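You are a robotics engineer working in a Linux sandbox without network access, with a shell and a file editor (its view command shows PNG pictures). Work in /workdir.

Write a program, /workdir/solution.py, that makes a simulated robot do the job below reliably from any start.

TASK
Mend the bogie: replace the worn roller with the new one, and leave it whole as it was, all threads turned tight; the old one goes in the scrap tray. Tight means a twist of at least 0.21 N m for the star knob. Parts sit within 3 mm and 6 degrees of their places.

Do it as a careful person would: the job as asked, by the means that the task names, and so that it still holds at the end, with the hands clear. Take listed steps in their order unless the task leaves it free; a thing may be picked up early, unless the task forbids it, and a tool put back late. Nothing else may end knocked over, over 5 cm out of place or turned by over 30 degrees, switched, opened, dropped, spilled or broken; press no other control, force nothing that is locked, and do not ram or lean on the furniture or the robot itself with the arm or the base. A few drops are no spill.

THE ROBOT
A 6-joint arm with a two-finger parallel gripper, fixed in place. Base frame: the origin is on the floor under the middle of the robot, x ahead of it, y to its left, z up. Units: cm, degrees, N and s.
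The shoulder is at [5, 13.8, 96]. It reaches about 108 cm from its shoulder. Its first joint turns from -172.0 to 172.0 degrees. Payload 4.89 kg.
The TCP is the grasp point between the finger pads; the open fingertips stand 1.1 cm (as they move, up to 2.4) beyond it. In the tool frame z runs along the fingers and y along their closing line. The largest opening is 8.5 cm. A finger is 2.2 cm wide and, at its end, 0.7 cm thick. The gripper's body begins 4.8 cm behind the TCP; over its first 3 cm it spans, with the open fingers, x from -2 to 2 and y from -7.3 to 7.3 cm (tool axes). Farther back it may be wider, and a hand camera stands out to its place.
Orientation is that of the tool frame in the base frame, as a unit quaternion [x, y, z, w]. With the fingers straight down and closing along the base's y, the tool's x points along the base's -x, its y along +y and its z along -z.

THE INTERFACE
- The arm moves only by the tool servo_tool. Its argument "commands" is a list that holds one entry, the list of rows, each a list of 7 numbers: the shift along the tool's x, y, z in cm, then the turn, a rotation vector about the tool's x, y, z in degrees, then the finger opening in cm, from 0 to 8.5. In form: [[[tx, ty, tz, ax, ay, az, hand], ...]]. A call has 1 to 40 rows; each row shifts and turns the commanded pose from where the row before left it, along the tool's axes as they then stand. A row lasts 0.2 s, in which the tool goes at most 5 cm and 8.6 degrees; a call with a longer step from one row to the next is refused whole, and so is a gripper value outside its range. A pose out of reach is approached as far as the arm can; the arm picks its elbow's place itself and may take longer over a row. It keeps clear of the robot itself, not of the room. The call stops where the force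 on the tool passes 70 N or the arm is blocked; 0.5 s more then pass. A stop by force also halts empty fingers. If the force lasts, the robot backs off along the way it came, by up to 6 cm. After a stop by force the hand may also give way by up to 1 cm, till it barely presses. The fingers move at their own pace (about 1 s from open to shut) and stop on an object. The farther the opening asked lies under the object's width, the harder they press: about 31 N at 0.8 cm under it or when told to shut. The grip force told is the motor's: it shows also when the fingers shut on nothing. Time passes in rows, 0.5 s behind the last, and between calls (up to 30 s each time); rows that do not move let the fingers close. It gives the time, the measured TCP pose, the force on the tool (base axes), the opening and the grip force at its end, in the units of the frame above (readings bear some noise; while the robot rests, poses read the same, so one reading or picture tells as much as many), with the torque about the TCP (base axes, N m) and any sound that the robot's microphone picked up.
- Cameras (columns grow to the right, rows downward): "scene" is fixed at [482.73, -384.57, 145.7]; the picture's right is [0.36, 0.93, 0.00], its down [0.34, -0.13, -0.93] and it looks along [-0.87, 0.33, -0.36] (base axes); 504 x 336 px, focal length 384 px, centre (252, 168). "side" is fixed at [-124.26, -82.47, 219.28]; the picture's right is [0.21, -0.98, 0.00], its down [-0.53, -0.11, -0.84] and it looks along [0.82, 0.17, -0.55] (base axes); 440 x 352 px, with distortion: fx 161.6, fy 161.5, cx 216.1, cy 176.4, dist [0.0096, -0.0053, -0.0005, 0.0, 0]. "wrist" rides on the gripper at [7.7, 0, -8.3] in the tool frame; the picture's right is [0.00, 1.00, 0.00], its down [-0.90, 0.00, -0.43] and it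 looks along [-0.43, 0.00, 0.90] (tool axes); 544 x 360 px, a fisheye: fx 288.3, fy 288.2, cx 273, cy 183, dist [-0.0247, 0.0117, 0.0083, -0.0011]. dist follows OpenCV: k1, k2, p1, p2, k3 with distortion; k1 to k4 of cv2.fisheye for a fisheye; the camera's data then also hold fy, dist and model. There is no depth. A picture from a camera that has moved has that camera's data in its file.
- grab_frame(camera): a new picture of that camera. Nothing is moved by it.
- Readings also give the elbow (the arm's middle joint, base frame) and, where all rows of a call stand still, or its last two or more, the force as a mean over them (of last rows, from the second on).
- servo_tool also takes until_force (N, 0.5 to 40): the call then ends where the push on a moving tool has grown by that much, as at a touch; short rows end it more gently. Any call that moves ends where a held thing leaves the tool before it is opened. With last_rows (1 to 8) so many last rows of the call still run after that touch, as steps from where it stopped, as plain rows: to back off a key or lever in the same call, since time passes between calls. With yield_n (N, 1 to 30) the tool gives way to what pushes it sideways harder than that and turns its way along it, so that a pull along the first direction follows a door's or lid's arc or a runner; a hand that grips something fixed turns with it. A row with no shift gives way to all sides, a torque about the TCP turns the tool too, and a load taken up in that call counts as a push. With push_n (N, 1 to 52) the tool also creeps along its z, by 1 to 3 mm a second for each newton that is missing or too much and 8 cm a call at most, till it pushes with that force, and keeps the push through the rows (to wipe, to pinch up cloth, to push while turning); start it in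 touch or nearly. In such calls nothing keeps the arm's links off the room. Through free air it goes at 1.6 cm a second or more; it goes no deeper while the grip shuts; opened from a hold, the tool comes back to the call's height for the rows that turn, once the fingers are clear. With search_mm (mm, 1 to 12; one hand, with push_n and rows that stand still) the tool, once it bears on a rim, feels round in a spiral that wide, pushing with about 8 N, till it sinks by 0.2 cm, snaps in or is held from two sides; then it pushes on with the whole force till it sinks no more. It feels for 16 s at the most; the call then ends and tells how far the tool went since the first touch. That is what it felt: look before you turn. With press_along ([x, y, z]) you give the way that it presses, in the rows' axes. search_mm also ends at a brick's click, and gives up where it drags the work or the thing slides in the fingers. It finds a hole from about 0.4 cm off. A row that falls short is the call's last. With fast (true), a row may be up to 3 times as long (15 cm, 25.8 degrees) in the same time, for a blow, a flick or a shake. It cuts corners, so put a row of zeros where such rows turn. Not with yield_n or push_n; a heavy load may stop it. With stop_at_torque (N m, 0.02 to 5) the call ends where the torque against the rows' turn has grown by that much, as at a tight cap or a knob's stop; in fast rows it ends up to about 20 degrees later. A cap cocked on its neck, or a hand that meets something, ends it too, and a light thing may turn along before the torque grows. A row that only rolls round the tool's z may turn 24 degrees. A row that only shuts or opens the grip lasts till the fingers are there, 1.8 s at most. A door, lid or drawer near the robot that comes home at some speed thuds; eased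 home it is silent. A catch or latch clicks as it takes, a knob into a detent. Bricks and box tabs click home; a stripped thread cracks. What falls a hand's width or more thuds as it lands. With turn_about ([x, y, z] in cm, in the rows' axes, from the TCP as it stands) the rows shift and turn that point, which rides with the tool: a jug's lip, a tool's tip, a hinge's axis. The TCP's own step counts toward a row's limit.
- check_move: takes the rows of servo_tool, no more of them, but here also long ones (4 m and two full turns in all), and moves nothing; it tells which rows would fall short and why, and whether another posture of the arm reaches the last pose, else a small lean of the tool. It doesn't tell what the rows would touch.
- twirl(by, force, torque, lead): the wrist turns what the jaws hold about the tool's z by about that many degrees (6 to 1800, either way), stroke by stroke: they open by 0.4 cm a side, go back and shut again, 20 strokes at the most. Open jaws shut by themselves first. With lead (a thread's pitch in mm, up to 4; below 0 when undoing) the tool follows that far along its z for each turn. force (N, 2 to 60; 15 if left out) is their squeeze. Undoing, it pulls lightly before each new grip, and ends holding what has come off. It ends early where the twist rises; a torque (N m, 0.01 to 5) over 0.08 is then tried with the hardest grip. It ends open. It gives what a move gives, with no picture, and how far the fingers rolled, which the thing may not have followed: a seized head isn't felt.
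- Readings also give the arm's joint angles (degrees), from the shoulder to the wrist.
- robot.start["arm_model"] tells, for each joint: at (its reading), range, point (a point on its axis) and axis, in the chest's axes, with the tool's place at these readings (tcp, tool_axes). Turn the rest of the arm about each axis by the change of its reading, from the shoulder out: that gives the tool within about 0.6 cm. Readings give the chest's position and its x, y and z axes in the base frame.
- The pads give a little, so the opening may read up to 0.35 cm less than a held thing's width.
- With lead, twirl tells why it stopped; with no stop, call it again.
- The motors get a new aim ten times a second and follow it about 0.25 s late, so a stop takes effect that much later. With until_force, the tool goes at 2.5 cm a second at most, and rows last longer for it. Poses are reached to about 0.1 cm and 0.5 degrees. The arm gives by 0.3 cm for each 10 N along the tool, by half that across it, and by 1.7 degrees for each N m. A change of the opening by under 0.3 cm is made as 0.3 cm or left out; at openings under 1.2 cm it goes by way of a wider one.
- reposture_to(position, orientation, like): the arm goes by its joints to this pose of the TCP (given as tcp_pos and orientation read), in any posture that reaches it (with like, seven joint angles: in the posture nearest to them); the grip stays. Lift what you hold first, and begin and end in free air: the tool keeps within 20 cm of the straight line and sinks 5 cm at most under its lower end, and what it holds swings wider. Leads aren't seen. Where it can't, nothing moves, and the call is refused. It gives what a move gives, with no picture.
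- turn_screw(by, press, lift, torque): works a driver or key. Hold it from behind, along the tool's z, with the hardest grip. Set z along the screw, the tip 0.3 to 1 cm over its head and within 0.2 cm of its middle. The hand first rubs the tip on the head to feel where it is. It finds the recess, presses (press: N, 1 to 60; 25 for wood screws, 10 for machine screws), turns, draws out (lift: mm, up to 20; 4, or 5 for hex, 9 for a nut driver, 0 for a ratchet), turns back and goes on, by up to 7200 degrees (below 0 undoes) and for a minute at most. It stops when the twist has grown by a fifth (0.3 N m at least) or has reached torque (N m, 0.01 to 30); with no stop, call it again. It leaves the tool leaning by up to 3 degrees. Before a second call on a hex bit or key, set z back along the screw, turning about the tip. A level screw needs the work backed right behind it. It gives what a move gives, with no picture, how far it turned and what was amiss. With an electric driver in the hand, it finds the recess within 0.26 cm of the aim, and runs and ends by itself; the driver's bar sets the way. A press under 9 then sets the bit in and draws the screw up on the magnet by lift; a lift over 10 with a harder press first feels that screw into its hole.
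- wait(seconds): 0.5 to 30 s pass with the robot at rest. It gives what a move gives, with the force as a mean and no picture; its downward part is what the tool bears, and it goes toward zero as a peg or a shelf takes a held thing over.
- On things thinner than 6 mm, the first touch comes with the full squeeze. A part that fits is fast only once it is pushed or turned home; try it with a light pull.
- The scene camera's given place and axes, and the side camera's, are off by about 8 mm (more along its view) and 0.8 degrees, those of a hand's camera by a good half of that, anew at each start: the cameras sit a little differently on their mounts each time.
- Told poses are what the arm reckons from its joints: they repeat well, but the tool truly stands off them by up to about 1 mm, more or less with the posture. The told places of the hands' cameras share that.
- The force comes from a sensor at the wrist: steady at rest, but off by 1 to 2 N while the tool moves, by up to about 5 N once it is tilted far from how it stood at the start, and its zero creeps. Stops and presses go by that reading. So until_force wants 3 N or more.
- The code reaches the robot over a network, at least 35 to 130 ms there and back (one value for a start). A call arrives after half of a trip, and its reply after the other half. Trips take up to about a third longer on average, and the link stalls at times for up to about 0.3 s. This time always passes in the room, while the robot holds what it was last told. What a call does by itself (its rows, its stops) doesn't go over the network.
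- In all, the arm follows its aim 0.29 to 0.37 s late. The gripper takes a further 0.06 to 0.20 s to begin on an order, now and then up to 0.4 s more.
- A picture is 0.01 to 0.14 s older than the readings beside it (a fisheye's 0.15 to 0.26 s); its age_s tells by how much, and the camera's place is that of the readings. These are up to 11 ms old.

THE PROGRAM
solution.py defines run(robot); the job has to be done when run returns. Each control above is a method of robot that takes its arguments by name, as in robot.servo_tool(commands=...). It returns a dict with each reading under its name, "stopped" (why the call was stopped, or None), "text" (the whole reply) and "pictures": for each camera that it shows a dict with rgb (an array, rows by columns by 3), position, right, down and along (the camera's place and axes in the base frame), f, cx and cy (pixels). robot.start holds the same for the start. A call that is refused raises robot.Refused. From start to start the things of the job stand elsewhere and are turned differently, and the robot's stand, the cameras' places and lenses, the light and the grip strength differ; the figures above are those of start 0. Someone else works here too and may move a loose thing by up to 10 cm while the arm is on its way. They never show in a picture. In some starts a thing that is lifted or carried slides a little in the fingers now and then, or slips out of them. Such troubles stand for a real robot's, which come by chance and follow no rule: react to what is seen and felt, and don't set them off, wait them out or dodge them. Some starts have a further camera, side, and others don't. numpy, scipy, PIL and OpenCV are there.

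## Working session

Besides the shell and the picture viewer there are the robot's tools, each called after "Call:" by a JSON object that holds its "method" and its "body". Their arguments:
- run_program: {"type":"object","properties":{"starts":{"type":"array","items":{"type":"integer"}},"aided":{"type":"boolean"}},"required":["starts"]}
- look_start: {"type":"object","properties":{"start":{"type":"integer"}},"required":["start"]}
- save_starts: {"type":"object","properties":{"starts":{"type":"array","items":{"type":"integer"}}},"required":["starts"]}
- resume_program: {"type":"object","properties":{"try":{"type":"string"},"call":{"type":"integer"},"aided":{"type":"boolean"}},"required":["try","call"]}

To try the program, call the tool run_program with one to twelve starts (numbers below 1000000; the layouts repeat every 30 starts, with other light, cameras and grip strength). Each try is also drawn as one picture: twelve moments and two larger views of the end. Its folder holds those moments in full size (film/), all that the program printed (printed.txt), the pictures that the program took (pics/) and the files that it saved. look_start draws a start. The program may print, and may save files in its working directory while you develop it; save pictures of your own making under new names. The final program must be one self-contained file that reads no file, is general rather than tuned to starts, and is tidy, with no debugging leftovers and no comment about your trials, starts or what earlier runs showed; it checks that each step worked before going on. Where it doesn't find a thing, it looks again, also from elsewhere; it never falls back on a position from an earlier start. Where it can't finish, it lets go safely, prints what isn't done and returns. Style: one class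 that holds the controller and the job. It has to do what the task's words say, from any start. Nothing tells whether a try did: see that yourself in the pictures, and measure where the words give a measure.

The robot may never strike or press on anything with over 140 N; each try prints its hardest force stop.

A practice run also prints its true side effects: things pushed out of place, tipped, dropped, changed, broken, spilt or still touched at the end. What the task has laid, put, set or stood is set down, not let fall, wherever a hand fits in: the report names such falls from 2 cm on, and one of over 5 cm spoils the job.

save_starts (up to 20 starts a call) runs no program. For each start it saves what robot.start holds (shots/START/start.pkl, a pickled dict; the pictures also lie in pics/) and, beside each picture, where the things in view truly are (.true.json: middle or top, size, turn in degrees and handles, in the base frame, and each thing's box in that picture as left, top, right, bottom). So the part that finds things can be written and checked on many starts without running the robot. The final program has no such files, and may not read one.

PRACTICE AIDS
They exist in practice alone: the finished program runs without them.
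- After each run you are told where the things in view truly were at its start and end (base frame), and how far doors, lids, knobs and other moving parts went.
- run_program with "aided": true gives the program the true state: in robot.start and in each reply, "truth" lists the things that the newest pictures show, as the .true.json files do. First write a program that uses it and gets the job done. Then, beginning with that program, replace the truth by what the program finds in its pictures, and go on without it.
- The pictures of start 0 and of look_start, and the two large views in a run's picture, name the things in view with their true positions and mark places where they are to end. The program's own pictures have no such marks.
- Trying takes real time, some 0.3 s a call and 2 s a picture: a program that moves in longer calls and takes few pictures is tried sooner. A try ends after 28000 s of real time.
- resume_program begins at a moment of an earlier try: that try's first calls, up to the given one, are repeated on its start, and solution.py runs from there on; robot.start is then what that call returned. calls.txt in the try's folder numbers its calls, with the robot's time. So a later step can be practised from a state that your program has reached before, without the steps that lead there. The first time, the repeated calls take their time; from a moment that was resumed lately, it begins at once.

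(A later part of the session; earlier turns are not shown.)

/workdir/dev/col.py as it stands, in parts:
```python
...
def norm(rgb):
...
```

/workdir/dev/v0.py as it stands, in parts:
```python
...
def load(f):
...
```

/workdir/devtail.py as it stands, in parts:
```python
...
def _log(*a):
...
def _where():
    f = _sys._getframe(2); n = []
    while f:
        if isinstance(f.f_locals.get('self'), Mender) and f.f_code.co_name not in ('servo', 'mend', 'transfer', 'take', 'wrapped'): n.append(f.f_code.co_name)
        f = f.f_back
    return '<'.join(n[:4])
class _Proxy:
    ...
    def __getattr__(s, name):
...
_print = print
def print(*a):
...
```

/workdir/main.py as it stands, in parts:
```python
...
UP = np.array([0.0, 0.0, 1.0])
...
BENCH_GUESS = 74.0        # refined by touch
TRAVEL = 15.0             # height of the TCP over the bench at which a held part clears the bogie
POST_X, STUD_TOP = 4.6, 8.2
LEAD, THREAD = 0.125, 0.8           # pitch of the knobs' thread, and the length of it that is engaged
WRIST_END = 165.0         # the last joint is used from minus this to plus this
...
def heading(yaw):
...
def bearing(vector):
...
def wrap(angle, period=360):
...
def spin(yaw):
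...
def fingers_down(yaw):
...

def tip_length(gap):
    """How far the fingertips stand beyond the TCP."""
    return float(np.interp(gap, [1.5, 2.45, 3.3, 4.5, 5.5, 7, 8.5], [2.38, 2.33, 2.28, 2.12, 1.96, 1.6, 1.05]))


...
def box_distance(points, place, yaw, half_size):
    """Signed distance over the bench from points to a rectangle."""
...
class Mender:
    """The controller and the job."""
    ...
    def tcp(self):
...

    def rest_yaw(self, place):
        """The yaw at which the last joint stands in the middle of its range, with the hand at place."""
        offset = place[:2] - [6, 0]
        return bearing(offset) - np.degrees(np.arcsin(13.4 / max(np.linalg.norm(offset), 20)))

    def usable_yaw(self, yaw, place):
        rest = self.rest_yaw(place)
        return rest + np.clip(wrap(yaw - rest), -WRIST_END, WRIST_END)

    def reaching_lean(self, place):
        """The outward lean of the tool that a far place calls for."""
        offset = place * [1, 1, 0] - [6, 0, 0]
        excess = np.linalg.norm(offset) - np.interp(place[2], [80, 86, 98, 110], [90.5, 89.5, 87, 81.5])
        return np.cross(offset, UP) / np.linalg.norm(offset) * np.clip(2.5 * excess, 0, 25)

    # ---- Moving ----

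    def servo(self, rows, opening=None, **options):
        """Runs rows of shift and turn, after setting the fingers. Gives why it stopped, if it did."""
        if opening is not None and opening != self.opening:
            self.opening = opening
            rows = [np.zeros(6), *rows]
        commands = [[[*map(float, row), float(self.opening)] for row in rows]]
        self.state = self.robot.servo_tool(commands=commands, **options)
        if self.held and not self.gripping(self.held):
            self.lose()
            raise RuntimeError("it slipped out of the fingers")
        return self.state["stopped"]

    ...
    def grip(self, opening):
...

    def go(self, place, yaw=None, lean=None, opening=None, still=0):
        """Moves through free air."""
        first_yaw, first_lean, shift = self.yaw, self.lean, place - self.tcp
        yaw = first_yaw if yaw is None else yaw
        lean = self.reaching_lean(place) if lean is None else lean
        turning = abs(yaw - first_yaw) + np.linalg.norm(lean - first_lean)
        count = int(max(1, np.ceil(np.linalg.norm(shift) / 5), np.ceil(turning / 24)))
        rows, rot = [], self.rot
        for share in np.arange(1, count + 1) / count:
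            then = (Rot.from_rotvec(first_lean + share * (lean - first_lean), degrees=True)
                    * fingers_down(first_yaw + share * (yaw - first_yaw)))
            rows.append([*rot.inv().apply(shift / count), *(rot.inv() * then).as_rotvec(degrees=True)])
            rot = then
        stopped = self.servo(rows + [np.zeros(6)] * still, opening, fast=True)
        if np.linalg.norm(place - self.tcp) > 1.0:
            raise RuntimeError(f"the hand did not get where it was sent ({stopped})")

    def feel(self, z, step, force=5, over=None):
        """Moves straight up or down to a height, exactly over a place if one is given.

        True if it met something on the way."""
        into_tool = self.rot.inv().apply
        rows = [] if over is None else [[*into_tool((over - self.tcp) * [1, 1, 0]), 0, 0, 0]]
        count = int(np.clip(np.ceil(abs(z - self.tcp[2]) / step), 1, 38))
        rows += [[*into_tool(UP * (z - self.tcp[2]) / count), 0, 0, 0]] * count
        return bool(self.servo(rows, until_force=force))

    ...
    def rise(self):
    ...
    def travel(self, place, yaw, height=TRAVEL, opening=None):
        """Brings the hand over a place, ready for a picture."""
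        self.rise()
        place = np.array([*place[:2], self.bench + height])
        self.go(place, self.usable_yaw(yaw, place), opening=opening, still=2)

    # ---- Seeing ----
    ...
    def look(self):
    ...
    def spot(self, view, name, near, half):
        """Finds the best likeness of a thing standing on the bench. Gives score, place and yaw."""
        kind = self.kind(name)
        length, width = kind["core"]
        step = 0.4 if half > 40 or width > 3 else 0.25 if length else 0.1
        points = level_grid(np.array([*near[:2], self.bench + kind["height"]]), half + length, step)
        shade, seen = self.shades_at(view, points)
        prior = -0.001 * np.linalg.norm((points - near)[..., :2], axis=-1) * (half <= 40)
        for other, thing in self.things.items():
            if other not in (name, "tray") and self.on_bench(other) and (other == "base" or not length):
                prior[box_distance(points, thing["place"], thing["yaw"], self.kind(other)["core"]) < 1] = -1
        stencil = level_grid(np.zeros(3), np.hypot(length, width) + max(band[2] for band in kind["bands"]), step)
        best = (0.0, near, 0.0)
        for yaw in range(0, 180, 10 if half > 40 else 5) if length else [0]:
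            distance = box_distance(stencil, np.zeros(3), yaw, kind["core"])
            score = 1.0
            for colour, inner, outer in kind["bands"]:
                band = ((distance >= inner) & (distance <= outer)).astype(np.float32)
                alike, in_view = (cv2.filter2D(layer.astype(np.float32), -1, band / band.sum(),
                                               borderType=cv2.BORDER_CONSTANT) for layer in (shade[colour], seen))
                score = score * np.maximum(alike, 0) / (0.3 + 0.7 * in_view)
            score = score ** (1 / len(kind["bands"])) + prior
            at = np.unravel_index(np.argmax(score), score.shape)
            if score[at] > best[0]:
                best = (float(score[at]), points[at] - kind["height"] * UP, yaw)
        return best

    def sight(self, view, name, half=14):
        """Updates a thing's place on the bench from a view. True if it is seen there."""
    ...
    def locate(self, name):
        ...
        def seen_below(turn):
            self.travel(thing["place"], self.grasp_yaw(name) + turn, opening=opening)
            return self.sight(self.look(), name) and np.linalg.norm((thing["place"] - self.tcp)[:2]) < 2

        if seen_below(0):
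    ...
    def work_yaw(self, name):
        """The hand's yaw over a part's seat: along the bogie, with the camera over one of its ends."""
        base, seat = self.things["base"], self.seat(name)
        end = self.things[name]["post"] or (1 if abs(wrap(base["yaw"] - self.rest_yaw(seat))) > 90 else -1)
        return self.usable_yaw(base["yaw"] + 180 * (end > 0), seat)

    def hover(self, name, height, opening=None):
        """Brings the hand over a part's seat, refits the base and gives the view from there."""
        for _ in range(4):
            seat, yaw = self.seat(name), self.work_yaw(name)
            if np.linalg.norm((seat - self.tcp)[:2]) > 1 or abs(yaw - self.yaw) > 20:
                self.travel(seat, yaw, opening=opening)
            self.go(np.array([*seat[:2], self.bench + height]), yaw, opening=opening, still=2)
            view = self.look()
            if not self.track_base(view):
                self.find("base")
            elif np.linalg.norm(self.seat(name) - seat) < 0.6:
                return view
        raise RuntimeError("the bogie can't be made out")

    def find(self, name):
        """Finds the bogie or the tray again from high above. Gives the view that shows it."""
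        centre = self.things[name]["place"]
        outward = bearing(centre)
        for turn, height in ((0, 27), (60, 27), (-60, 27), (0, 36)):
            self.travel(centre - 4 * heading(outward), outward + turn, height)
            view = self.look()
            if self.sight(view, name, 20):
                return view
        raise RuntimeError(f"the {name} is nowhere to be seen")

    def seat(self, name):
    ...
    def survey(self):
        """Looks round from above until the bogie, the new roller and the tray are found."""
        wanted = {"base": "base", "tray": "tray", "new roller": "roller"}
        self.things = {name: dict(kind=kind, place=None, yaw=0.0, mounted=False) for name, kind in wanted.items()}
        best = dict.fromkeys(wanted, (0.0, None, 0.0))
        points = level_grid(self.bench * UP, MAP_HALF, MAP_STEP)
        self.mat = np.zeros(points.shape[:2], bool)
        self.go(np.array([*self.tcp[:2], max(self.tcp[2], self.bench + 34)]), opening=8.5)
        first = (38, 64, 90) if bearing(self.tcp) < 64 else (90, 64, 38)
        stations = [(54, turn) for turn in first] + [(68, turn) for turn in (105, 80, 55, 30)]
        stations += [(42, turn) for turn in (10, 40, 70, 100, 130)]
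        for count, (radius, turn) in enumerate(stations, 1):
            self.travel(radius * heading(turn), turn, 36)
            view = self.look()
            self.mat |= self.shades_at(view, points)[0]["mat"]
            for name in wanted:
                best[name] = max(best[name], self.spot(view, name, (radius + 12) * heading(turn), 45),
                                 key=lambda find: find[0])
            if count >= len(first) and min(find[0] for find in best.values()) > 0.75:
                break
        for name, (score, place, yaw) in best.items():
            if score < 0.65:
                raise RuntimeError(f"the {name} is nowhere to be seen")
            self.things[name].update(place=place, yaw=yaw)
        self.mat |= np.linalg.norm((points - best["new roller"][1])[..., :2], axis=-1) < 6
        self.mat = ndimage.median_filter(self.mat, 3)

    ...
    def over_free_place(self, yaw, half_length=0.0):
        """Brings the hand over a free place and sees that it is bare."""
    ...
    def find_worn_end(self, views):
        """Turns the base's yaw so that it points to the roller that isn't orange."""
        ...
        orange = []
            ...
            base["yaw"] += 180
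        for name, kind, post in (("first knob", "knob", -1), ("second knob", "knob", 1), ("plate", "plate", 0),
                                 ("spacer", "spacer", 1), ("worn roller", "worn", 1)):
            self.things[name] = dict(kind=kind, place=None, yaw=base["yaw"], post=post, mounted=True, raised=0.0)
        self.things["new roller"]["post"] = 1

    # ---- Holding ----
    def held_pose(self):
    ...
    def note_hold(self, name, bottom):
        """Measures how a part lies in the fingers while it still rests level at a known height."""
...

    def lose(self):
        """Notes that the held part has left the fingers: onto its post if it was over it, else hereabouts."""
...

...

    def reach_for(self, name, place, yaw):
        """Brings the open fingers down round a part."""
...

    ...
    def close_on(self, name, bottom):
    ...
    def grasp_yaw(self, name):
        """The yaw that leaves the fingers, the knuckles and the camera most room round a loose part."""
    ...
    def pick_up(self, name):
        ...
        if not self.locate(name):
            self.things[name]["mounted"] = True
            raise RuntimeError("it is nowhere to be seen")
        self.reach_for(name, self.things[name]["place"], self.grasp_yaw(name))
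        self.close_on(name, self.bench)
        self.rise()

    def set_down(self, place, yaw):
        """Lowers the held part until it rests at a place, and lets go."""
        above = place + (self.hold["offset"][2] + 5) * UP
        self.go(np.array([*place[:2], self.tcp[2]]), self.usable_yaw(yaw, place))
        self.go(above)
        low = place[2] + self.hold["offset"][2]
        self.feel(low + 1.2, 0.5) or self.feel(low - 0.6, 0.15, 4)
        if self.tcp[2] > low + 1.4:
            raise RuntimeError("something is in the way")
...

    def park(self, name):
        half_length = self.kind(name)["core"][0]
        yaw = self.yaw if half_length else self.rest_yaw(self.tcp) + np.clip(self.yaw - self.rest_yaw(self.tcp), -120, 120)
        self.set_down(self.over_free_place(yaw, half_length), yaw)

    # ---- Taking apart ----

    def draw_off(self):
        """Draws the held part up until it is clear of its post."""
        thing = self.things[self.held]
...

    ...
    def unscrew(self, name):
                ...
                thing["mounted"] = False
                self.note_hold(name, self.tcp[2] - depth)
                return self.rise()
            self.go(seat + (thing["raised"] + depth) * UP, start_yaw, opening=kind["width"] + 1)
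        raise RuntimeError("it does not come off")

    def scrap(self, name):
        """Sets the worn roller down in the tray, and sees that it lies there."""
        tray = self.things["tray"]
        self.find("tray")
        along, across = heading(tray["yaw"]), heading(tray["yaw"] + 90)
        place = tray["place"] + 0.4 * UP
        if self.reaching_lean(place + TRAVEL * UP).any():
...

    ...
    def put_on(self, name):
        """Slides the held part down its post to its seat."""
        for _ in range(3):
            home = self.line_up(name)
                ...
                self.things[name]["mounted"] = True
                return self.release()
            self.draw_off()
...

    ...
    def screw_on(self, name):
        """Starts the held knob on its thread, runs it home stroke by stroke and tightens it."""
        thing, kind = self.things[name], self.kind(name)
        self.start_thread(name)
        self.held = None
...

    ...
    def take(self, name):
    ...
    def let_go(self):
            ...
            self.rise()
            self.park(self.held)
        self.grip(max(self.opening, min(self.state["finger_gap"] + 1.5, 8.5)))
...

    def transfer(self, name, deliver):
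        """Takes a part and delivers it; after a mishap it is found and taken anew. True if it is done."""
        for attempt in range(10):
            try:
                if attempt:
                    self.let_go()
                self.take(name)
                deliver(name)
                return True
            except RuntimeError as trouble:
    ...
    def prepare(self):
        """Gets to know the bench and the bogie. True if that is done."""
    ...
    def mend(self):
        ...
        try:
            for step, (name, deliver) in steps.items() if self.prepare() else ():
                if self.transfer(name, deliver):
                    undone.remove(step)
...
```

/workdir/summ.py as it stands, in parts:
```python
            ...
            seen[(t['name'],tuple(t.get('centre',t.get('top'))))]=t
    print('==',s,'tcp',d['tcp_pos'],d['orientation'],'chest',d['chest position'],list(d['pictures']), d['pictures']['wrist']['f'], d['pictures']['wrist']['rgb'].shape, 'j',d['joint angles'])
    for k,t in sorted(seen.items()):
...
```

View /workdir/pics/m.png

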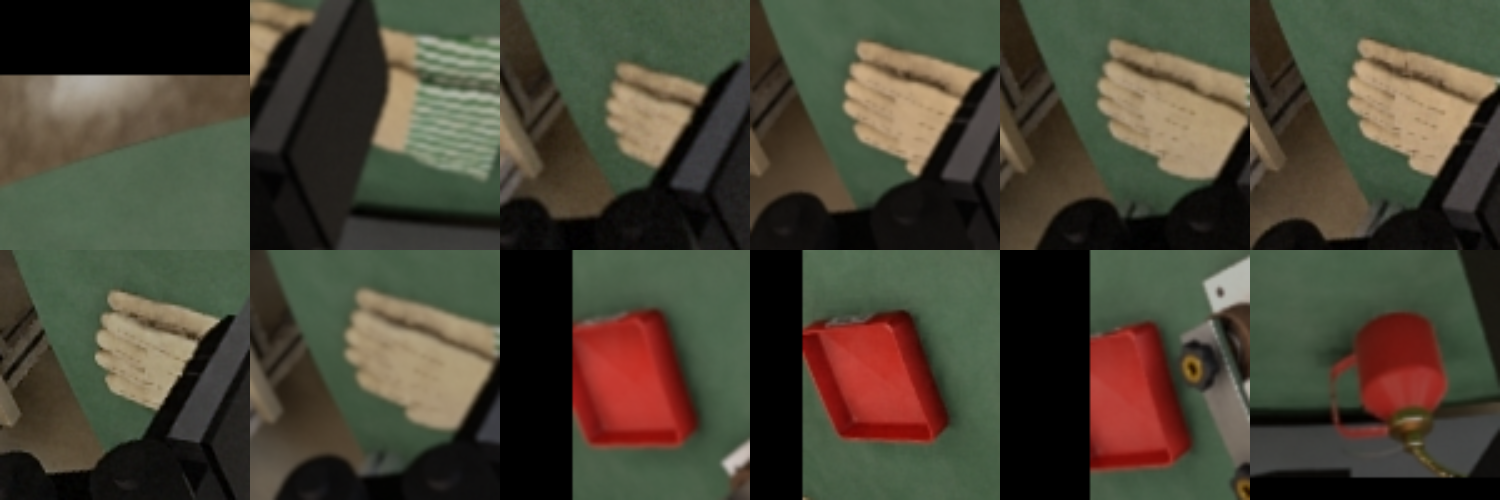

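```bash
cd /workdir && cat > dev/exp_reach.py <<'EOF'


def run(robot):
    m = Mender(robot)
    p = 58 * heading(60)
    m.go(np.array([*p[:2], 110]), m.rest_yaw(p))
    axis = np.array([6., 0, 0]); inward = (axis - p) / np.linalg.norm(axis - p); r0d = np.linalg.norm(axis - p)
    import re
    for z in (77, 82, 86, 89, 93, 98, 102, 106, 110, 114):
        res = []
        for turn in (0, 150, -90):
            r0 = fingers_down(m.yaw + turn)
            rows = [[0, 0, 0, 0, 0, -turn, 8.5], [*r0.inv().apply([0, 0, z - 110.0] + 10 * inward), 0, 0, 0, 8.5]] + [[*r0.inv().apply(1 * inward), 0, 0, 0, 8.5]] * 25
            o = robot.check_move(commands=[[list(map(float, r)) for r in rows]])
            k = re.search(r'row (\d+)', o['text'])
            res.append(round(r0d - 10 - (int(k.group(1)) - 2), 1) if k else None)
        print(z, res)
    for b in (-20, 0, 120, 140, 160):
        q = 58 * heading(b); rows = []
        r = m.rot
        path = [58 * heading(a) for a in np.linspace(60, b, 9)]
        rows = [[*r.inv().apply(path[i + 1] - path[i]), 0, 0, 0, 8.5] for i in range(8)] + [[*r.inv().apply([0, 0, -30]), 0, 0, 0, 8.5]]
        print(b, robot.check_move(commands=[[list(map(float, x)) for x in rows]])['text'][:150])
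EOF
cat main.py dev/exp_reach.py > solution.py
```

```text
(no output)
```

Call:
{"method": "run_program", "body": {"starts": [0], "aided": true}}

```text
start 0: the program ran to its end; ended at 5 s after 36 calls; force stops 0; side effects: none; picture: runs/017_start0/film.png
truly, at the start (base frame, cm): bogie base middle [36.3, 66.5, 78.1], turned 22.0 degrees; bronze spacer middle [32.0, 64.8, 75.7], turned 22.0 degrees; roller middle [32.0, 64.8, 77.8], turned 22.0 degrees; bronze spacer middle [40.6, 68.2, 75.7], turned 22.0 degrees; bronze spacer middle [40.6, 68.2, 79.8], turned 22.0 degrees; bridge plate middle [36.3, 66.5, 80.9], turned 22.0 degrees; worn roller middle [40.6, 68.2, 77.8], turned 22.0 degrees; scrap top [65.0, 72.2, 74.4], turned 3.0 degrees
truly, at the end (base frame, cm): bogie base middle [36.3, 66.5, 78.1], turned 22.0 degrees; roller middle [32.0, 64.8, 77.8], turned 22.0 degrees; roller middle [14.7, 64.9, 75.5], turned 76.0 degrees; bridge plate middle [36.3, 66.5, 80.9], turned 22.0 degrees; star knob middle [32.0, 64.8, 82.1], turned 22.0 degrees; star knob middle [40.6, 68.2, 82.1], turned 22.0 degrees; worn roller middle [40.6, 68.2, 77.8], turned 22.0 degrees; scrap top [65.0, 72.2, 74.4], turned 3.0 degrees
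77 [np.float64(26.2), np.float64(26.2), np.float64(26.2)]
82 [np.float64(24.2), np.float64(24.2), np.float64(24.2)]
86 [np.float64(27.2), np.float64(27.2), np.float64(27.2)]
89 [np.float64(30.2), np.float64(30.2), np.float64(30.2)]
93 [np.float64(33.2), np.float64(33.2), np.float64(33.2)]
98 [np.float64(35.2), np.float64(35.2), np.float64(35.2)]
102 [np.float64(37.2), np.float64(37.2), np.float64(37.2)]
106 [np.float64(37.2), np.float64(37.2), np.float64(37.2)]
110 [np.float64(38.2), np.float64(38.2), np.float64(38.2)]
114 [np.float64(38.2), np.float64(38.2), np.float64(38.2)]
-20 every row is in reach
0 every row is in reach
120 every row is in reach
140 every row is in reach
160 every row is in reach
```

```bash
cd /workdir && for d in runs/01[245]_start*; do grep -H -v "turned with\|mended\|^sim" $d/printed.txt | sed 's/runs\///; s/\/printed.txt//' | sort | uniq -c; done; for d in 014_start61 014_start65 015_start67 015_start73 015_start77 015_start78; do echo == $d; grep -B3 "PRINT.*slipped" runs/$d/log.txt | grep -v truth | cut -c1-230 | sed 's/, /,/g; s/tilt.*j6/j6/'; done
```

```text
      1 012_start30:Stopped: the first knob can't be handled. Not done: screw on the first knob.
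      5 012_start30:first knob: the first knob is nowhere to be seen
      1 012_start30:plate: the fingers did not close on it
      1 012_start30:second knob tightened to 0.32 N m
      1 012_start33:first knob tightened to 0.33 N m
      1 012_start33:second knob tightened to 0.31 N m
      1 012_start34:first knob tightened to 0.40 N m
      1 012_start34:second knob tightened to 0.33 N m
      1 012_start42:Stopped: the second knob can't be handled. Not done: screw on the second knob; screw on the first knob.
      5 012_start42:second knob: the second knob is nowhere to be seen
      1 014_start61:second knob: it slipped out of the fingers
      1 014_start65:Not done: fit the new roller; fit the spacer; fit the plate; screw on the second knob; screw on the first knob.
      4 014_start65:new roller: it does not go onto its post
      3 014_start65:new roller: it slipped out of the fingers
      1 015_start67:Not done: fit the plate; screw on the second knob; screw on the first knob.
      1 015_start67:plate: it slipped out of the fingers
      1 015_start67:plate: the fingers did not close on it
      8 015_start67:plate: the fingers met something on the way down
      3 015_start68:Looking round: the hand did not get where it was sent (None)
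      1 015_start68:Not done: take off the first knob; take off the second knob; take off the plate; take off the spacer; scrap the worn roller; fit the new roller; fit the spacer; fit the plate; screw on the second knob; screw on the first knob.
      1 015_start68:Stopped: the hand did not get where it was sent (None)
      1 015_start69:second knob: the fingers did not close on it
      1 015_start70:new roller: it has shifted in the fingers
      1 015_start71:new roller: the fingers did not close on it
      1 015_start73:spacer: it slipped out of the fingers
      3 015_start75:Looking round: the hand did not get where it was sent (None)
      1 015_start75:Not done: take off the first knob; take off the second knob; take off the plate; take off the spacer; scrap the worn roller; fit the new roller; fit the spacer; fit the plate; screw on the second knob; screw on the first knob.
      1 015_start76:second knob: the fingers did not close on it
      1 015_start77:plate: it slipped out of the fingers
      1 015_start77:plate: the fingers did not close on it
      1 015_start78:first knob: it slipped out of the fingers
      1 015_start78:plate: the fingers met something on the way down
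      1 015_start78:second knob: it slipped out of the fingers
== 014_start61
79 t 186.2 go<set_down<park  p [36.2,51.65,89.09] j6 -131.6 F [0.4,-0.4,0.0] Tz 0.03 gap 3.15 gf 30.4  
80 t 187.3 go<set_down<park  p [36.23,51.61,81.68] j6 -131.5 F [-0.2,-0.4,0.5] Tz 0.03 gap 3.15 gf 30.2  
81 t 188.9 feel<set_down<park {'until_force': 5} p [36.23,51.64,79.31] j6 -131.5 F [0.3,-0.1,0.0] Tz 0.04 gap 2.31 gf 0.0 stopped in row 6: the held thing left the tool; the commanded pose is now the measured 
PRINT second knob: it slipped out of the fingers
== 014_start65
      fit note_hold at [4.586,64.399,74.027] moved [-0.004,-0.01,0.0] turn [0.0,0.0,0.0] share 0.78
      hold [-0.011,-0.009,2.403] seen [-0.088,-0.018,-0.505]
211 t 421.2 go<rise<pick_up  p [4.67,64.41,89.03] j6 -90.1 F [0.2,0.6,-0.5] Tz -0.01 gap 4.43 gf 0.0 stopped in row 3: the held thing left the tool; the commanded pose is now the measured one 
PRINT new roller: it slipped out of the fingers
--
      fit note_hold at [4.29,63.605,74.027] moved [-0.019,-0.008,0.0] turn [0.0,0.0,0.0] share 0.77
      hold [0.004,-0.007,2.483] seen [-0.047,-0.013,-0.447]
219 t 431.6 go<rise<pick_up  p [4.22,63.54,89.04] j6 -89.8 F [0.3,0.8,-0.3] Tz -0.01 gap 4.43 gf 0.0 stopped in row 3: the held thing left the tool; the commanded pose is now the measured one 
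PRINT new roller: it slipped out of the fingers
--
      hold [0.061,-0.036,2.443] seen [0.007,-0.032,-0.491]
227 t 442.5 go<rise<pick_up  p [4.4,64.27,89.1] j6 -90.2 F [0.3,0.2,-0.3] Tz -0.02 gap 5.15 gf 0.8  
228 t 443.1 go<travel<hover<line_up  p [5.2,63.61,89.08] j6 -91.0 F [-0.2,0.8,-0.2] Tz 0.0 gap 4.43 gf 0.0 stopped in row 1: the held thing left the tool; the commanded pose is now the measured one 
PRINT new roller: it slipped out of the fingers
== 015_start67
      hold [0.032,0.028,2.383] seen [-0.055,0.03,1.723]
174 t 328.8 go<rise<pick_up  p [17.82,48.42,89.06] j6 -70.4 F [-0.1,-0.4,-2.7] Tz -0.01 gap 3.6 gf 37.2  
175 t 330.5 go<travel<hover<line_up  p [40.94,55.33,89.26] j6 -85.2 F [-0.2,-0.4,0.6] Tz 0.0 gap 2.48 gf 0.0 stopped in row 7: the held thing left the tool; the commanded pose is now the measured one 
PRINT plate: it slipped out of the fingers
== 015_start73
      fit note_hold at [34.532,58.134,74.087] moved [0.057,0.014,0.0] turn [0.0,0.0,0.0] share 0.88
      hold [-0.056,0.019,2.533] seen [-0.158,0.023,1.574]
164 t 329.5 go<rise<pick_up  p [34.63,58.14,89.04] j6 -120.1 F [0.2,-0.3,0.3] Tz -0.04 gap 1.37 gf 0.0 stopped in row 3: the held thing left the tool; the commanded pose is now the measured one 
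PRINT spacer: it slipped out of the fingers
== 015_start77
98 t 209.8 go<set_down<park  p [28.92,42.88,89.12] j6 -88.4 F [0.3,0.1,-3.6] Tz 0.01 gap 3.59 gf 40.5  
99 t 210.9 go<set_down<park  p [28.88,42.91,81.56] j6 -88.3 F [0.0,-0.5,-3.1] Tz 0.01 gap 3.59 gf 40.7  
100 t 212.3 feel<set_down<park {'until_force': 5} p [28.88,42.92,79.36] j6 -88.3 F [0.3,0.4,0.3] Tz 0.02 gap 2.55 gf 0.1 stopped in row 5: the held thing left the tool; the commanded pose is now the measured 
PRINT plate: it slipped out of the fingers
== 015_start78
48 PIC v011 look<over_free_place<park
49 t 112.4 go<set_down<park  p [31.23,57.35,88.94] j6 -120.6 F [0.7,-0.1,-0.2] Tz 0.01 gap 2.9 gf 1.1  
PRINT first knob: it slipped out of the fingers
--
      hold [0.15,0.037,2.63] seen [-0.154,0.047,1.42]
89 t 202.7 go<rise<unscrew  p [30.56,42.49,88.9] j6 -164.7 F [0.1,-0.3,-0.3] Tz -0.01 gap 3.17 gf 26.5  
90 t 204.8 go<travel<over_free_place<park  p [26.24,59.41,88.99] j6 -105.4 F [-0.1,0.1,-0.1] Tz -0.01 gap 2.28 gf 0.1 stopped in row 6: the held thing left the tool; the commanded pose is now the measured one 
PRINT second knob: it slipped out of the fingers
```

```bash
cd /workdir && python3 - <<'EOF'
import pickle,glob,numpy as np,cv2
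ims=[]
for f in sorted(glob.glob('runs/015_start*/mat.pkl'))[:8]:
    m=pickle.load(open(f,'rb')); y,x=np.nonzero(m); x=x*0.5-110; y=y*0.5-110
    d=np.hypot(x-6,y); print(f,'nearest',np.sort(d)[50].round(1),'ymin',np.percentile(y,0.5),'x',np.percentile(x,[0.5,99.5]))
    im=np.dstack([m*255]*3).astype(np.uint8); cv2.circle(im,(232,220),64,(0,0,255),1); cv2.circle(im,(232,220),178,(0,0,255),1); ims.append(im[200:][::-1])
cv2.imwrite('pics/m.png',np.vstack([np.hstack(ims[:4]),np.hstack(ims[4:8])]))
EOF
```

```text
runs/015_start67/mat.pkl nearest 35.7 ymin 23.5 x [-39.  99.]
runs/015_start69/mat.pkl nearest 36.5 ymin 29.5 x [-38.5  98.5]
runs/015_start70/mat.pkl nearest 35.8 ymin 24.5 x [-29. 107.]
runs/015_start71/mat.pkl nearest 35.0 ymin 20.0 x [-29.5 108.5]
runs/015_start73/mat.pkl nearest 36.8 ymin 29.5 x [-44.   94.5]
runs/015_start74/mat.pkl nearest 34.5 ymin 18.5 x [-29.5 108.5]
runs/015_start76/mat.pkl nearest 35.9 ymin 25.5 x [-30. 108.]
runs/015_start77/mat.pkl nearest 36.5 ymin 29.0 x [-44.5  93. ]
```

View /workdir/pics/m.png

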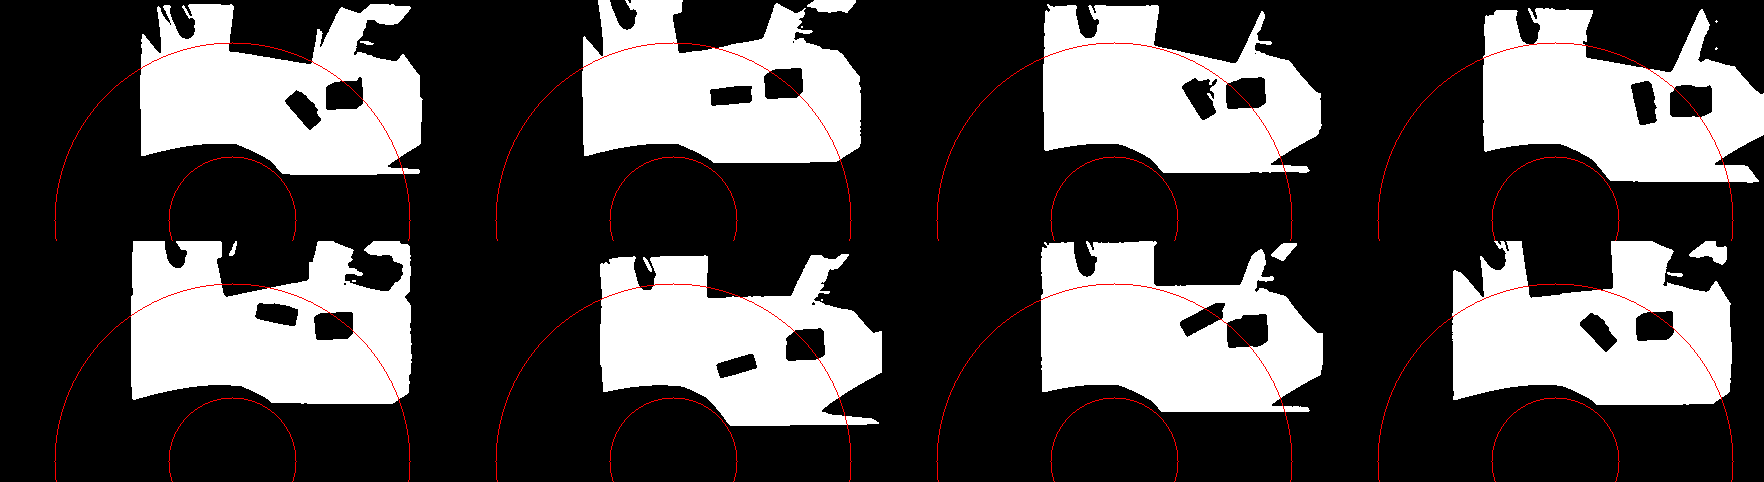

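```bash
cd /workdir && python3 - <<'EOF'
import pickle,glob
print({tuple(pickle.load(open(f,'rb'))['reading']['chest position']) for f in glob.glob('runs/015_start*/v001.pkl')})
s=open('main.py').read()
def rep(a,b,n=1):
    global s
    assert s.count(a)==n,(s.count(a),a)
    s=s.replace(a,b)
rep('''TRAVEL = 15.0             # height of the TCP over the bench at which a held part clears the bogie
''','''ARM_AXIS = np.array([6.0, 0.0, 0.0])
REACH = 100.0
TRAVEL = 15.0             # height of the TCP over the bench for moving about and looking
CARRY = 9.9               # height of a held part's underside at which it clears the bogie
''')
rep('''def tip_length(gap):''','''def clear_of_robot(place):
    """The nearest place at the same height where the arm keeps off the robot's body."""
    offset = place * [1, 1, 0] - ARM_AXIS
    radius = np.linalg.norm(offset)
    return place + offset / radius * max(np.interp(place[2], [82, 89, 93, 102, 110], [28, 32, 35, 39, 40]) - radius, 0)


def reaching_lean(place):
    """The outward lean of the tool that a far place calls for."""
    offset = place * [1, 1, 0] - ARM_AXIS
    excess = np.linalg.norm(offset) - np.interp(place[2], [80, 86, 98, 110], [90.5, 89.5, 87, 81.5])
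    return np.cross(offset, UP) / np.linalg.norm(offset) * np.clip(2.5 * excess, 0, 25)


def rest_yaw(place):
    """The yaw at which the last joint stands in the middle of its range, with the hand at place."""
    offset = (place - ARM_AXIS)[:2]
    return bearing(offset) - np.degrees(np.arcsin(13.4 / max(np.linalg.norm(offset), 20)))


def usable_yaw(yaw, place):
    rest = rest_yaw(place)
    return rest + np.clip(wrap(yaw - rest), -WRIST_END, WRIST_END)


def tip_length(gap):''')
a=s.index('    def rest_yaw(self, place):'); b=s.index('    # ---- Moving ----')
s=s[:a]+s[b:]
for n in ('rest_yaw','usable_yaw','reaching_lean'): s=s.replace('self.'+n+'(',n+'(')
a=s.index('    def go(self'); b=s.index('    def feel(')
s=s[:a]+'''    def go(self, place, yaw=None, lean=None, opening=None, still=0, level=0.0):
        """Moves through free air: up to a level if it is lower, across, and down to the place."""
        yaw = self.yaw if yaw is None else yaw
        start, end = (np.array([*point[:2], max(point[2], level)]) for point in (self.tcp, place))
        stops = [[*self.tcp, self.yaw, *self.lean], [*start, self.yaw, *self.lean]]
        stops += [[*point, yaw, *(reaching_lean(point) if lean is None else lean)] for point in (end, place)]
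        rows, at, rot = [], self.tcp, self.rot
        for first, last in zip(stops, stops[1:]):
            change = np.abs(np.subtract(last, first))
            count = int(np.ceil(max(np.linalg.norm(change[:3]) / 5, change[3:].sum() / 24)))
            if rows and count:
                rows.append(np.zeros(6))
            for pose in np.linspace(first, last, count + 1)[1:]:
                to, then = clear_of_robot(pose[:3]), Rot.from_rotvec(pose[4:], degrees=True) * fingers_down(pose[3])
                rows.append([*rot.inv().apply(to - at), *(rot.inv() * then).as_rotvec(degrees=True)])
                at, rot = to, then
        stopped = self.servo(rows + [np.zeros(6)] * (still or not rows), opening, fast=True)
        if np.linalg.norm(at - self.tcp) > 1.0:
            raise RuntimeError(f"the hand did not get where it was sent ({stopped})")

'''+s[b:]
rep('''        """Brings the hand over a place, ready for a picture."""
        self.rise()
        place = np.array([*place[:2], self.bench + height])
        self.go(place, usable_yaw(yaw, place), opening=opening, still=2)
''','''        """Brings the hand to a height over a place, by a way that clears the bogie, ready for a picture."""
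        if not self.held:
            self.rise()
        place = np.array([*place[:2], self.bench + height])
        level = self.bench + CARRY + (self.hold["offset"][2] if self.held else 2.5)
        self.go(place, usable_yaw(yaw, place), opening=opening, still=2, level=level)
''')
rep('''        prior = -0.001 * np.linalg.norm((points - near)[..., :2], axis=-1) * (half <= 40)
''','''        prior = -0.001 * np.linalg.norm((points - near)[..., :2], axis=-1) * (half <= 40)
        prior[np.linalg.norm((points - ARM_AXIS)[..., :2], axis=-1) > REACH] = -1
''')
rep('''            self.travel(thing["place"], self.grasp_yaw(name) + turn, opening=opening)
            return self.sight(self.look(), name) and np.linalg.norm((thing["place"] - self.tcp)[:2]) < 2
''','''            expected = thing["place"]
            self.travel(expected, self.grasp_yaw(name) + turn, opening=opening)
            return self.sight(self.look(), name) and np.linalg.norm(thing["place"] - expected) < 2
''')
rep('''        base, seat = self.things["base"], self.seat(name)
        end = self.things[name]["post"] or (1 if abs(wrap(base["yaw"] - rest_yaw(seat))) > 90 else -1)
        return usable_yaw(base["yaw"] + 180 * (end > 0), seat)
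''','''        return usable_yaw(self.things["base"]["yaw"] + 180 * (self.things[name]["end"] > 0), self.seat(name))
''')
rep('''                self.travel(seat, yaw, opening=opening)
            self.go(np.array([*seat[:2], self.bench + height]), yaw, opening=opening, still=2)
''','''                self.travel(seat, yaw, height, opening)
            else:
                self.go(np.array([*seat[:2], self.bench + height]), yaw, opening=opening, still=2)
''')
rep('''        for turn, height in ((0, 27), (60, 27), (-60, 27), (0, 36)):''','''        for turn, height in ((0, 16 if self.held else 27), (60, 27), (-60, 27), (0, 36)):''')
rep('min(find[0] for find in best.values()) > 0.75','min(find[0] for find in best.values()) > 0.78')
rep('''        for name, kind, post in (("first knob", "knob", -1), ("second knob", "knob", 1), ("plate", "plate", 0),
                                 ("spacer", "spacer", 1), ("worn roller", "worn", 1)):
            self.things[name] = dict(kind=kind, place=None, yaw=base["yaw"], post=post, mounted=True, raised=0.0)
        self.things["new roller"]["post"] = 1
''','''        near_end = 1 if abs(wrap(base["yaw"] - rest_yaw(base["place"]))) > 90 else -1
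        for name, kind, post in (("first knob", "knob", -1), ("second knob", "knob", 1), ("plate", "plate", 0),
                                 ("spacer", "spacer", 1), ("worn roller", "worn", 1)):
            self.things[name] = dict(kind=kind, place=None, yaw=0.0, post=post, end=post or near_end,
                                     mounted=True, raised=0.0)
        self.things["new roller"].update(post=1, end=1)
''')
a=s.index('    def lose(self)'); b=s.index('    def reach_for(')
s=s[:a]+'''    def part_with(self):
        """Notes that the held part has left the fingers: onto its post if it was over it, else hereabouts."""
        name, (place, rot) = self.held, self.held_pose()
        self.things[name].update(place=np.array([*place[:2], self.bench]), yaw=bearing(rot.apply([1, 0, 0])),
                                 mounted=np.linalg.norm((place - self.seat(name))[:2]) < 0.5)
        self.held = None

    def release(self):
        opening = self.kind(self.held)["width"] + 1.6
        self.part_with()
        self.grip(opening)

'''+s[b:]
rep('self.lose()','self.part_with()')
rep('''        self.close_on(name, self.bench)
        self.rise()
''','''        self.close_on(name, self.bench)
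''')
rep('''        above = place + (self.hold["offset"][2] + 5) * UP
        self.go(np.array([*place[:2], self.tcp[2]]), usable_yaw(yaw, place))
        self.go(above)
        low = place[2] + self.hold["offset"][2]
''','''        low = place[2] + self.hold["offset"][2]
        self.travel(place, yaw, low + 4 - self.bench)
''')
a=s.index('    def park(self'); b=s.index('    # ---- Taking apart')
s=s[:a]+'''    def park(self, name):
        """Takes a part, unless it is in the hand, and sets it down at a bare place."""
        half_length, yaw = self.kind(name)["core"][0], self.work_yaw(name)
        place = self.over_free_place(yaw, half_length)
        if not self.held:
            self.take(name)
        self.set_down(place, yaw if half_length else rest_yaw(place) + np.clip(self.yaw - rest_yaw(self.tcp), -140, 140))

'''+s[b:]
rep('''                self.note_hold(name, self.tcp[2] - depth)
                return self.rise()
''','''                return self.note_hold(name, self.tcp[2] - depth)
''')
rep('''        tray = self.things["tray"]
        self.find("tray")
''','''        tray = self.things["tray"]
        self.take(name)
        self.find("tray")
''')
rep('''        """Slides the held part down its post to its seat."""
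''','''        """Takes a part and slides it down its post to its seat."""
        self.take(name)
''')
rep('''                self.things[name]["mounted"] = True
                return self.release()''','''                return self.release()''')
rep('''        """Starts the held knob on its thread, runs it home stroke by stroke and tightens it."""
        thing, kind = self.things[name], self.kind(name)
''','''        """Takes a knob, starts it on its thread, runs it home stroke by stroke and tightens it."""
        thing, kind = self.things[name], self.kind(name)
        self.take(name)
''')
rep('''            self.rise()
            self.park(self.held)''','''            self.park(self.held)''')
rep('''    def transfer(self, name, deliver):
        """Takes a part and delivers it; after a mishap it is found and taken anew. True if it is done."""''','''    def attempt(self, action, name):
        """Does one step with a part; after a mishap the part is found and taken anew. True if it is done."""''')
rep('''                self.take(name)
                deliver(name)
''','''                action(name)
''')
rep('''        for attempt in range(10):
            try:
                if attempt:''','''        for count in range(10):
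            try:
                if count:''')
rep('''            for step, (name, deliver) in steps.items() if self.prepare() else ():
                if self.transfer(name, deliver):''','''            for step, (name, action) in steps.items() if self.prepare() else ():
                if self.attempt(action, name):''')
open('main.py','w').write(s)
t=open('devtail.py').read().replace("'transfer'","'attempt'")
open('devtail.py','w').write(t)
EOF
python3 -c "import main"; grep -n "def find" -A12 main.py | head -16; python3 - <<'EOF'
import pickle
o=pickle.load(open('/workdir/runs/015_start67/v030.pkl','rb'))
for t in o['truth']: print(t)
EOF
```

```text
{(0.0, 0.01, 96.01), (-0.0, 0.01, 96.0), (0.01, -0.01, 95.99), (-0.02, -0.01, 96.01), (-0.01, -0.01, 96.01), (0.02, 0.0, 96.0), (0.0, 0.01, 95.99), (0.01, -0.0, 96.01), (-0.0, -0.0, 95.99), (0.0, -0.01, 96.01), (0.02, -0.0, 95.99), (0.0, -0.02, 96.0)}
510:    def find(self, name):
511-        """Finds the bogie or the tray again from high above. Gives the view that shows it."""
512-        centre = self.things[name]["place"]
513-        outward = bearing(centre)
514-        for turn, height in ((0, 16 if self.held else 27), (60, 27), (-60, 27), (0, 36)):
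515-            self.travel(centre - 4 * heading(outward), outward + turn, height)
516-            view = self.look()
517-            if self.sight(view, name, 20):
518-                return view
519-        raise RuntimeError(f"the {name} is nowhere to be seen")
520-
521-    def seat(self, name):
522-        base = self.things["base"]
--
637:    def find_worn_end(self, views):
638-        """Turns the base's yaw so that it points to the roller that isn't orange."""
{'name': 'bogie base', 'centre': [40.8, 55.4, 78.1], 'size': [20.0, 7.6, 8.2], 'yaw': -49.0, 'tilt': 0, 'foot_top_z': [74.0, 82.2]}
{'name': 'roller', 'centre': [37.8, 58.8, 77.8], 'size': [5.5, 5.5, 3.0], 'yaw': -49.0, 'tilt': 0, 'foot_top_z': [76.3, 79.3]}
{'name': 'bronze spacer', 'centre': [43.8, 51.9, 75.7], 'size': [2.4, 2.4, 1.1], 'yaw': -49.0, 'tilt': 0, 'foot_top_z': [75.2, 76.3]}
{'name': 'bronze spacer', 'centre': [36.8, 38.4, 74.6], 'size': [2.4, 2.4, 1.1], 'yaw': -49.0, 'tilt': 0, 'foot_top_z': [74.0, 75.1]}
{'name': 'roller', 'centre': [43.8, 51.9, 77.8], 'size': [5.5, 5.5, 3.0], 'yaw': -146.0, 'tilt': 0, 'foot_top_z': [76.3, 79.3]}
{'name': 'bridge plate', 'centre': [17.8, 48.4, 74.4], 'size': [14.0, 3.6, 0.8], 'yaw': -49.0, 'tilt': 0, 'foot_top_z': [74.0, 74.8]}
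{'name': 'star knob', 'centre': [30.7, 45.4, 74.8], 'size': [3.3, 3.3, 1.6], 'yaw': 67.0, 'tilt': 0, 'foot_top_z': [74.0, 75.6]}
{'name': 'scrap tray', 'centre': [60.0, 62.2, 75.6], 'size': [16.0, 12.0, 3.2], 'yaw': 3.0, 'tilt': 0, 'foot_top_z': [74.0, 77.2]}
```

```bash
cd /workdir && cat > dev/inject.py <<'EOF'


# ======== development only: lets go of a carried part on purpose, to test the recovery ========
SALT, CHANCE, TRIES = 1, 0.8, 3
_TRUE = {'knob': 'star knob', 'spacer': 'bronze spacer', 'plate': 'bridge plate', 'roller': 'roller', 'worn': 'worn roller'}
class _Inject(_Proxy):
    def __init__(s, r):
        super().__init__(r)
        s.rng = np.random.default_rng([SALT, *np.abs(np.round(np.array(r.start['tcp_pos']))).astype(int)])
        s.episode = None; s.mode = None; s.lost = None; s.step = -1; s.first = s.rng.integers(0, 8); s.done = 0
    def grab_frame(s, **kw):
        o = _Proxy.__getattr__(s, 'grab_frame')(**kw)
        if s.lost and o.get('truth'):
            b = s.m.things['base']
            L = ['%s t%d y%d' % (np.round(spin(-b['yaw']).apply(np.array(t['centre']) - b['place']), 1).tolist(), t['tilt'], wrap(t['yaw'] - b['yaw'])) for t in o['truth'] if t['name'] == _TRUE[s.m.things[s.lost]['kind']]]
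            if L: _print('   lies', s.lost, *L); _log('LIES', s.lost, *L); s.lost = None
        return o
    def servo_tool(s, **kw):
        call = _Proxy.__getattr__(s, 'servo_tool'); m = s.m
        if not m.held or s.step < s.first or s.done >= 1: return call(**kw)
        if m.hold is not s.episode:
            s.episode = m.hold; s.mode = s.rng.choice(['near', 'hover', 'any'], p=[0.55, 0.25, 0.2]) if s.rng.random() < CHANCE else None
        rows = [list(r) for r in kw['commands'][0]]; where = _where(); k = None
        p, r, path = m.tcp, m.rot, []
        for row in rows:
            p = p + r.apply(row[:3]); r = r * Rot.from_rotvec(row[3:6], degrees=True); path.append(p)
        path = np.array(path); b = m.things['base']
        if 'travel' in where and np.linalg.norm((path[-1] - m.tcp)[:2]) > 8:
            if s.mode == 'any': k = s.rng.integers(1, len(rows) - 2)
            if s.mode == 'near' or s.mode == 'hover' and 'line_up' not in where:
                ok = [i for i in range(1, len(rows) - 2) if box_distance(path[i - 1], b['place'], b['yaw'], (10, 3.8)) < 4 and path[i - 1][2] > m.bench + 11]
                if ok: k = s.rng.choice(ok)
        elif s.mode == 'hover' and ('put_on' in where or 'start_thread' in where): k = 0
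        if k is None: return call(**kw)
        rows = (rows + [[0] * 7] * 2)[:k + 2] if k else [[0] * 7, [0] * 7]
        for row in rows[k:]: row[6] = m.kind(m.held)['width'] + 0.6
        call(commands=[rows], fast=True)
        o = dict(call(commands=[[[0] * 6 + [m.opening]]])); o['stopped'] = 'injected'
        s.lost = m.held; s.done += 1
        st = {a: v for a, v in m.__dict__.items() if a not in ('robot', 'state')}
        _pk.dump(st, open('state%03d.pkl' % s.n, 'wb'))
        _print('INJECT call', s.n, m.held, s.mode, 'at', np.round(spin(-b['yaw']).apply(np.array(o['tcp_pos']) - b['place']), 1)); _log('INJECT', m.held, s.mode)
        return o
_attempt = Mender.attempt
def attempt(self, action, name):
    self.robot.step += 1; self.robot.done = 0; count = [0]
    def limited(name):
        count[0] += 1
        if count[0] > TRIES: raise SystemExit
        action(name)
    return _attempt(self, limited, name)
Mender.attempt = attempt
def run(robot):
    p = _Inject(robot); m = Mender(p); p.m = m; t0 = _time.time()
    try:
        m.mend()
    except SystemExit:
        _print('gave up')
    except Exception:
        _log(_tb.format_exc()); _print(_tb.format_exc()[-600:])
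    _print('sim', m.state['time'], 'real %.0f' % (_time.time() - t0))
EOF
cat main.py devtail.py dev/inject.py > solution.py; python3 -c "import solution" && rm -f log.txt
```

```text
(no output)
```

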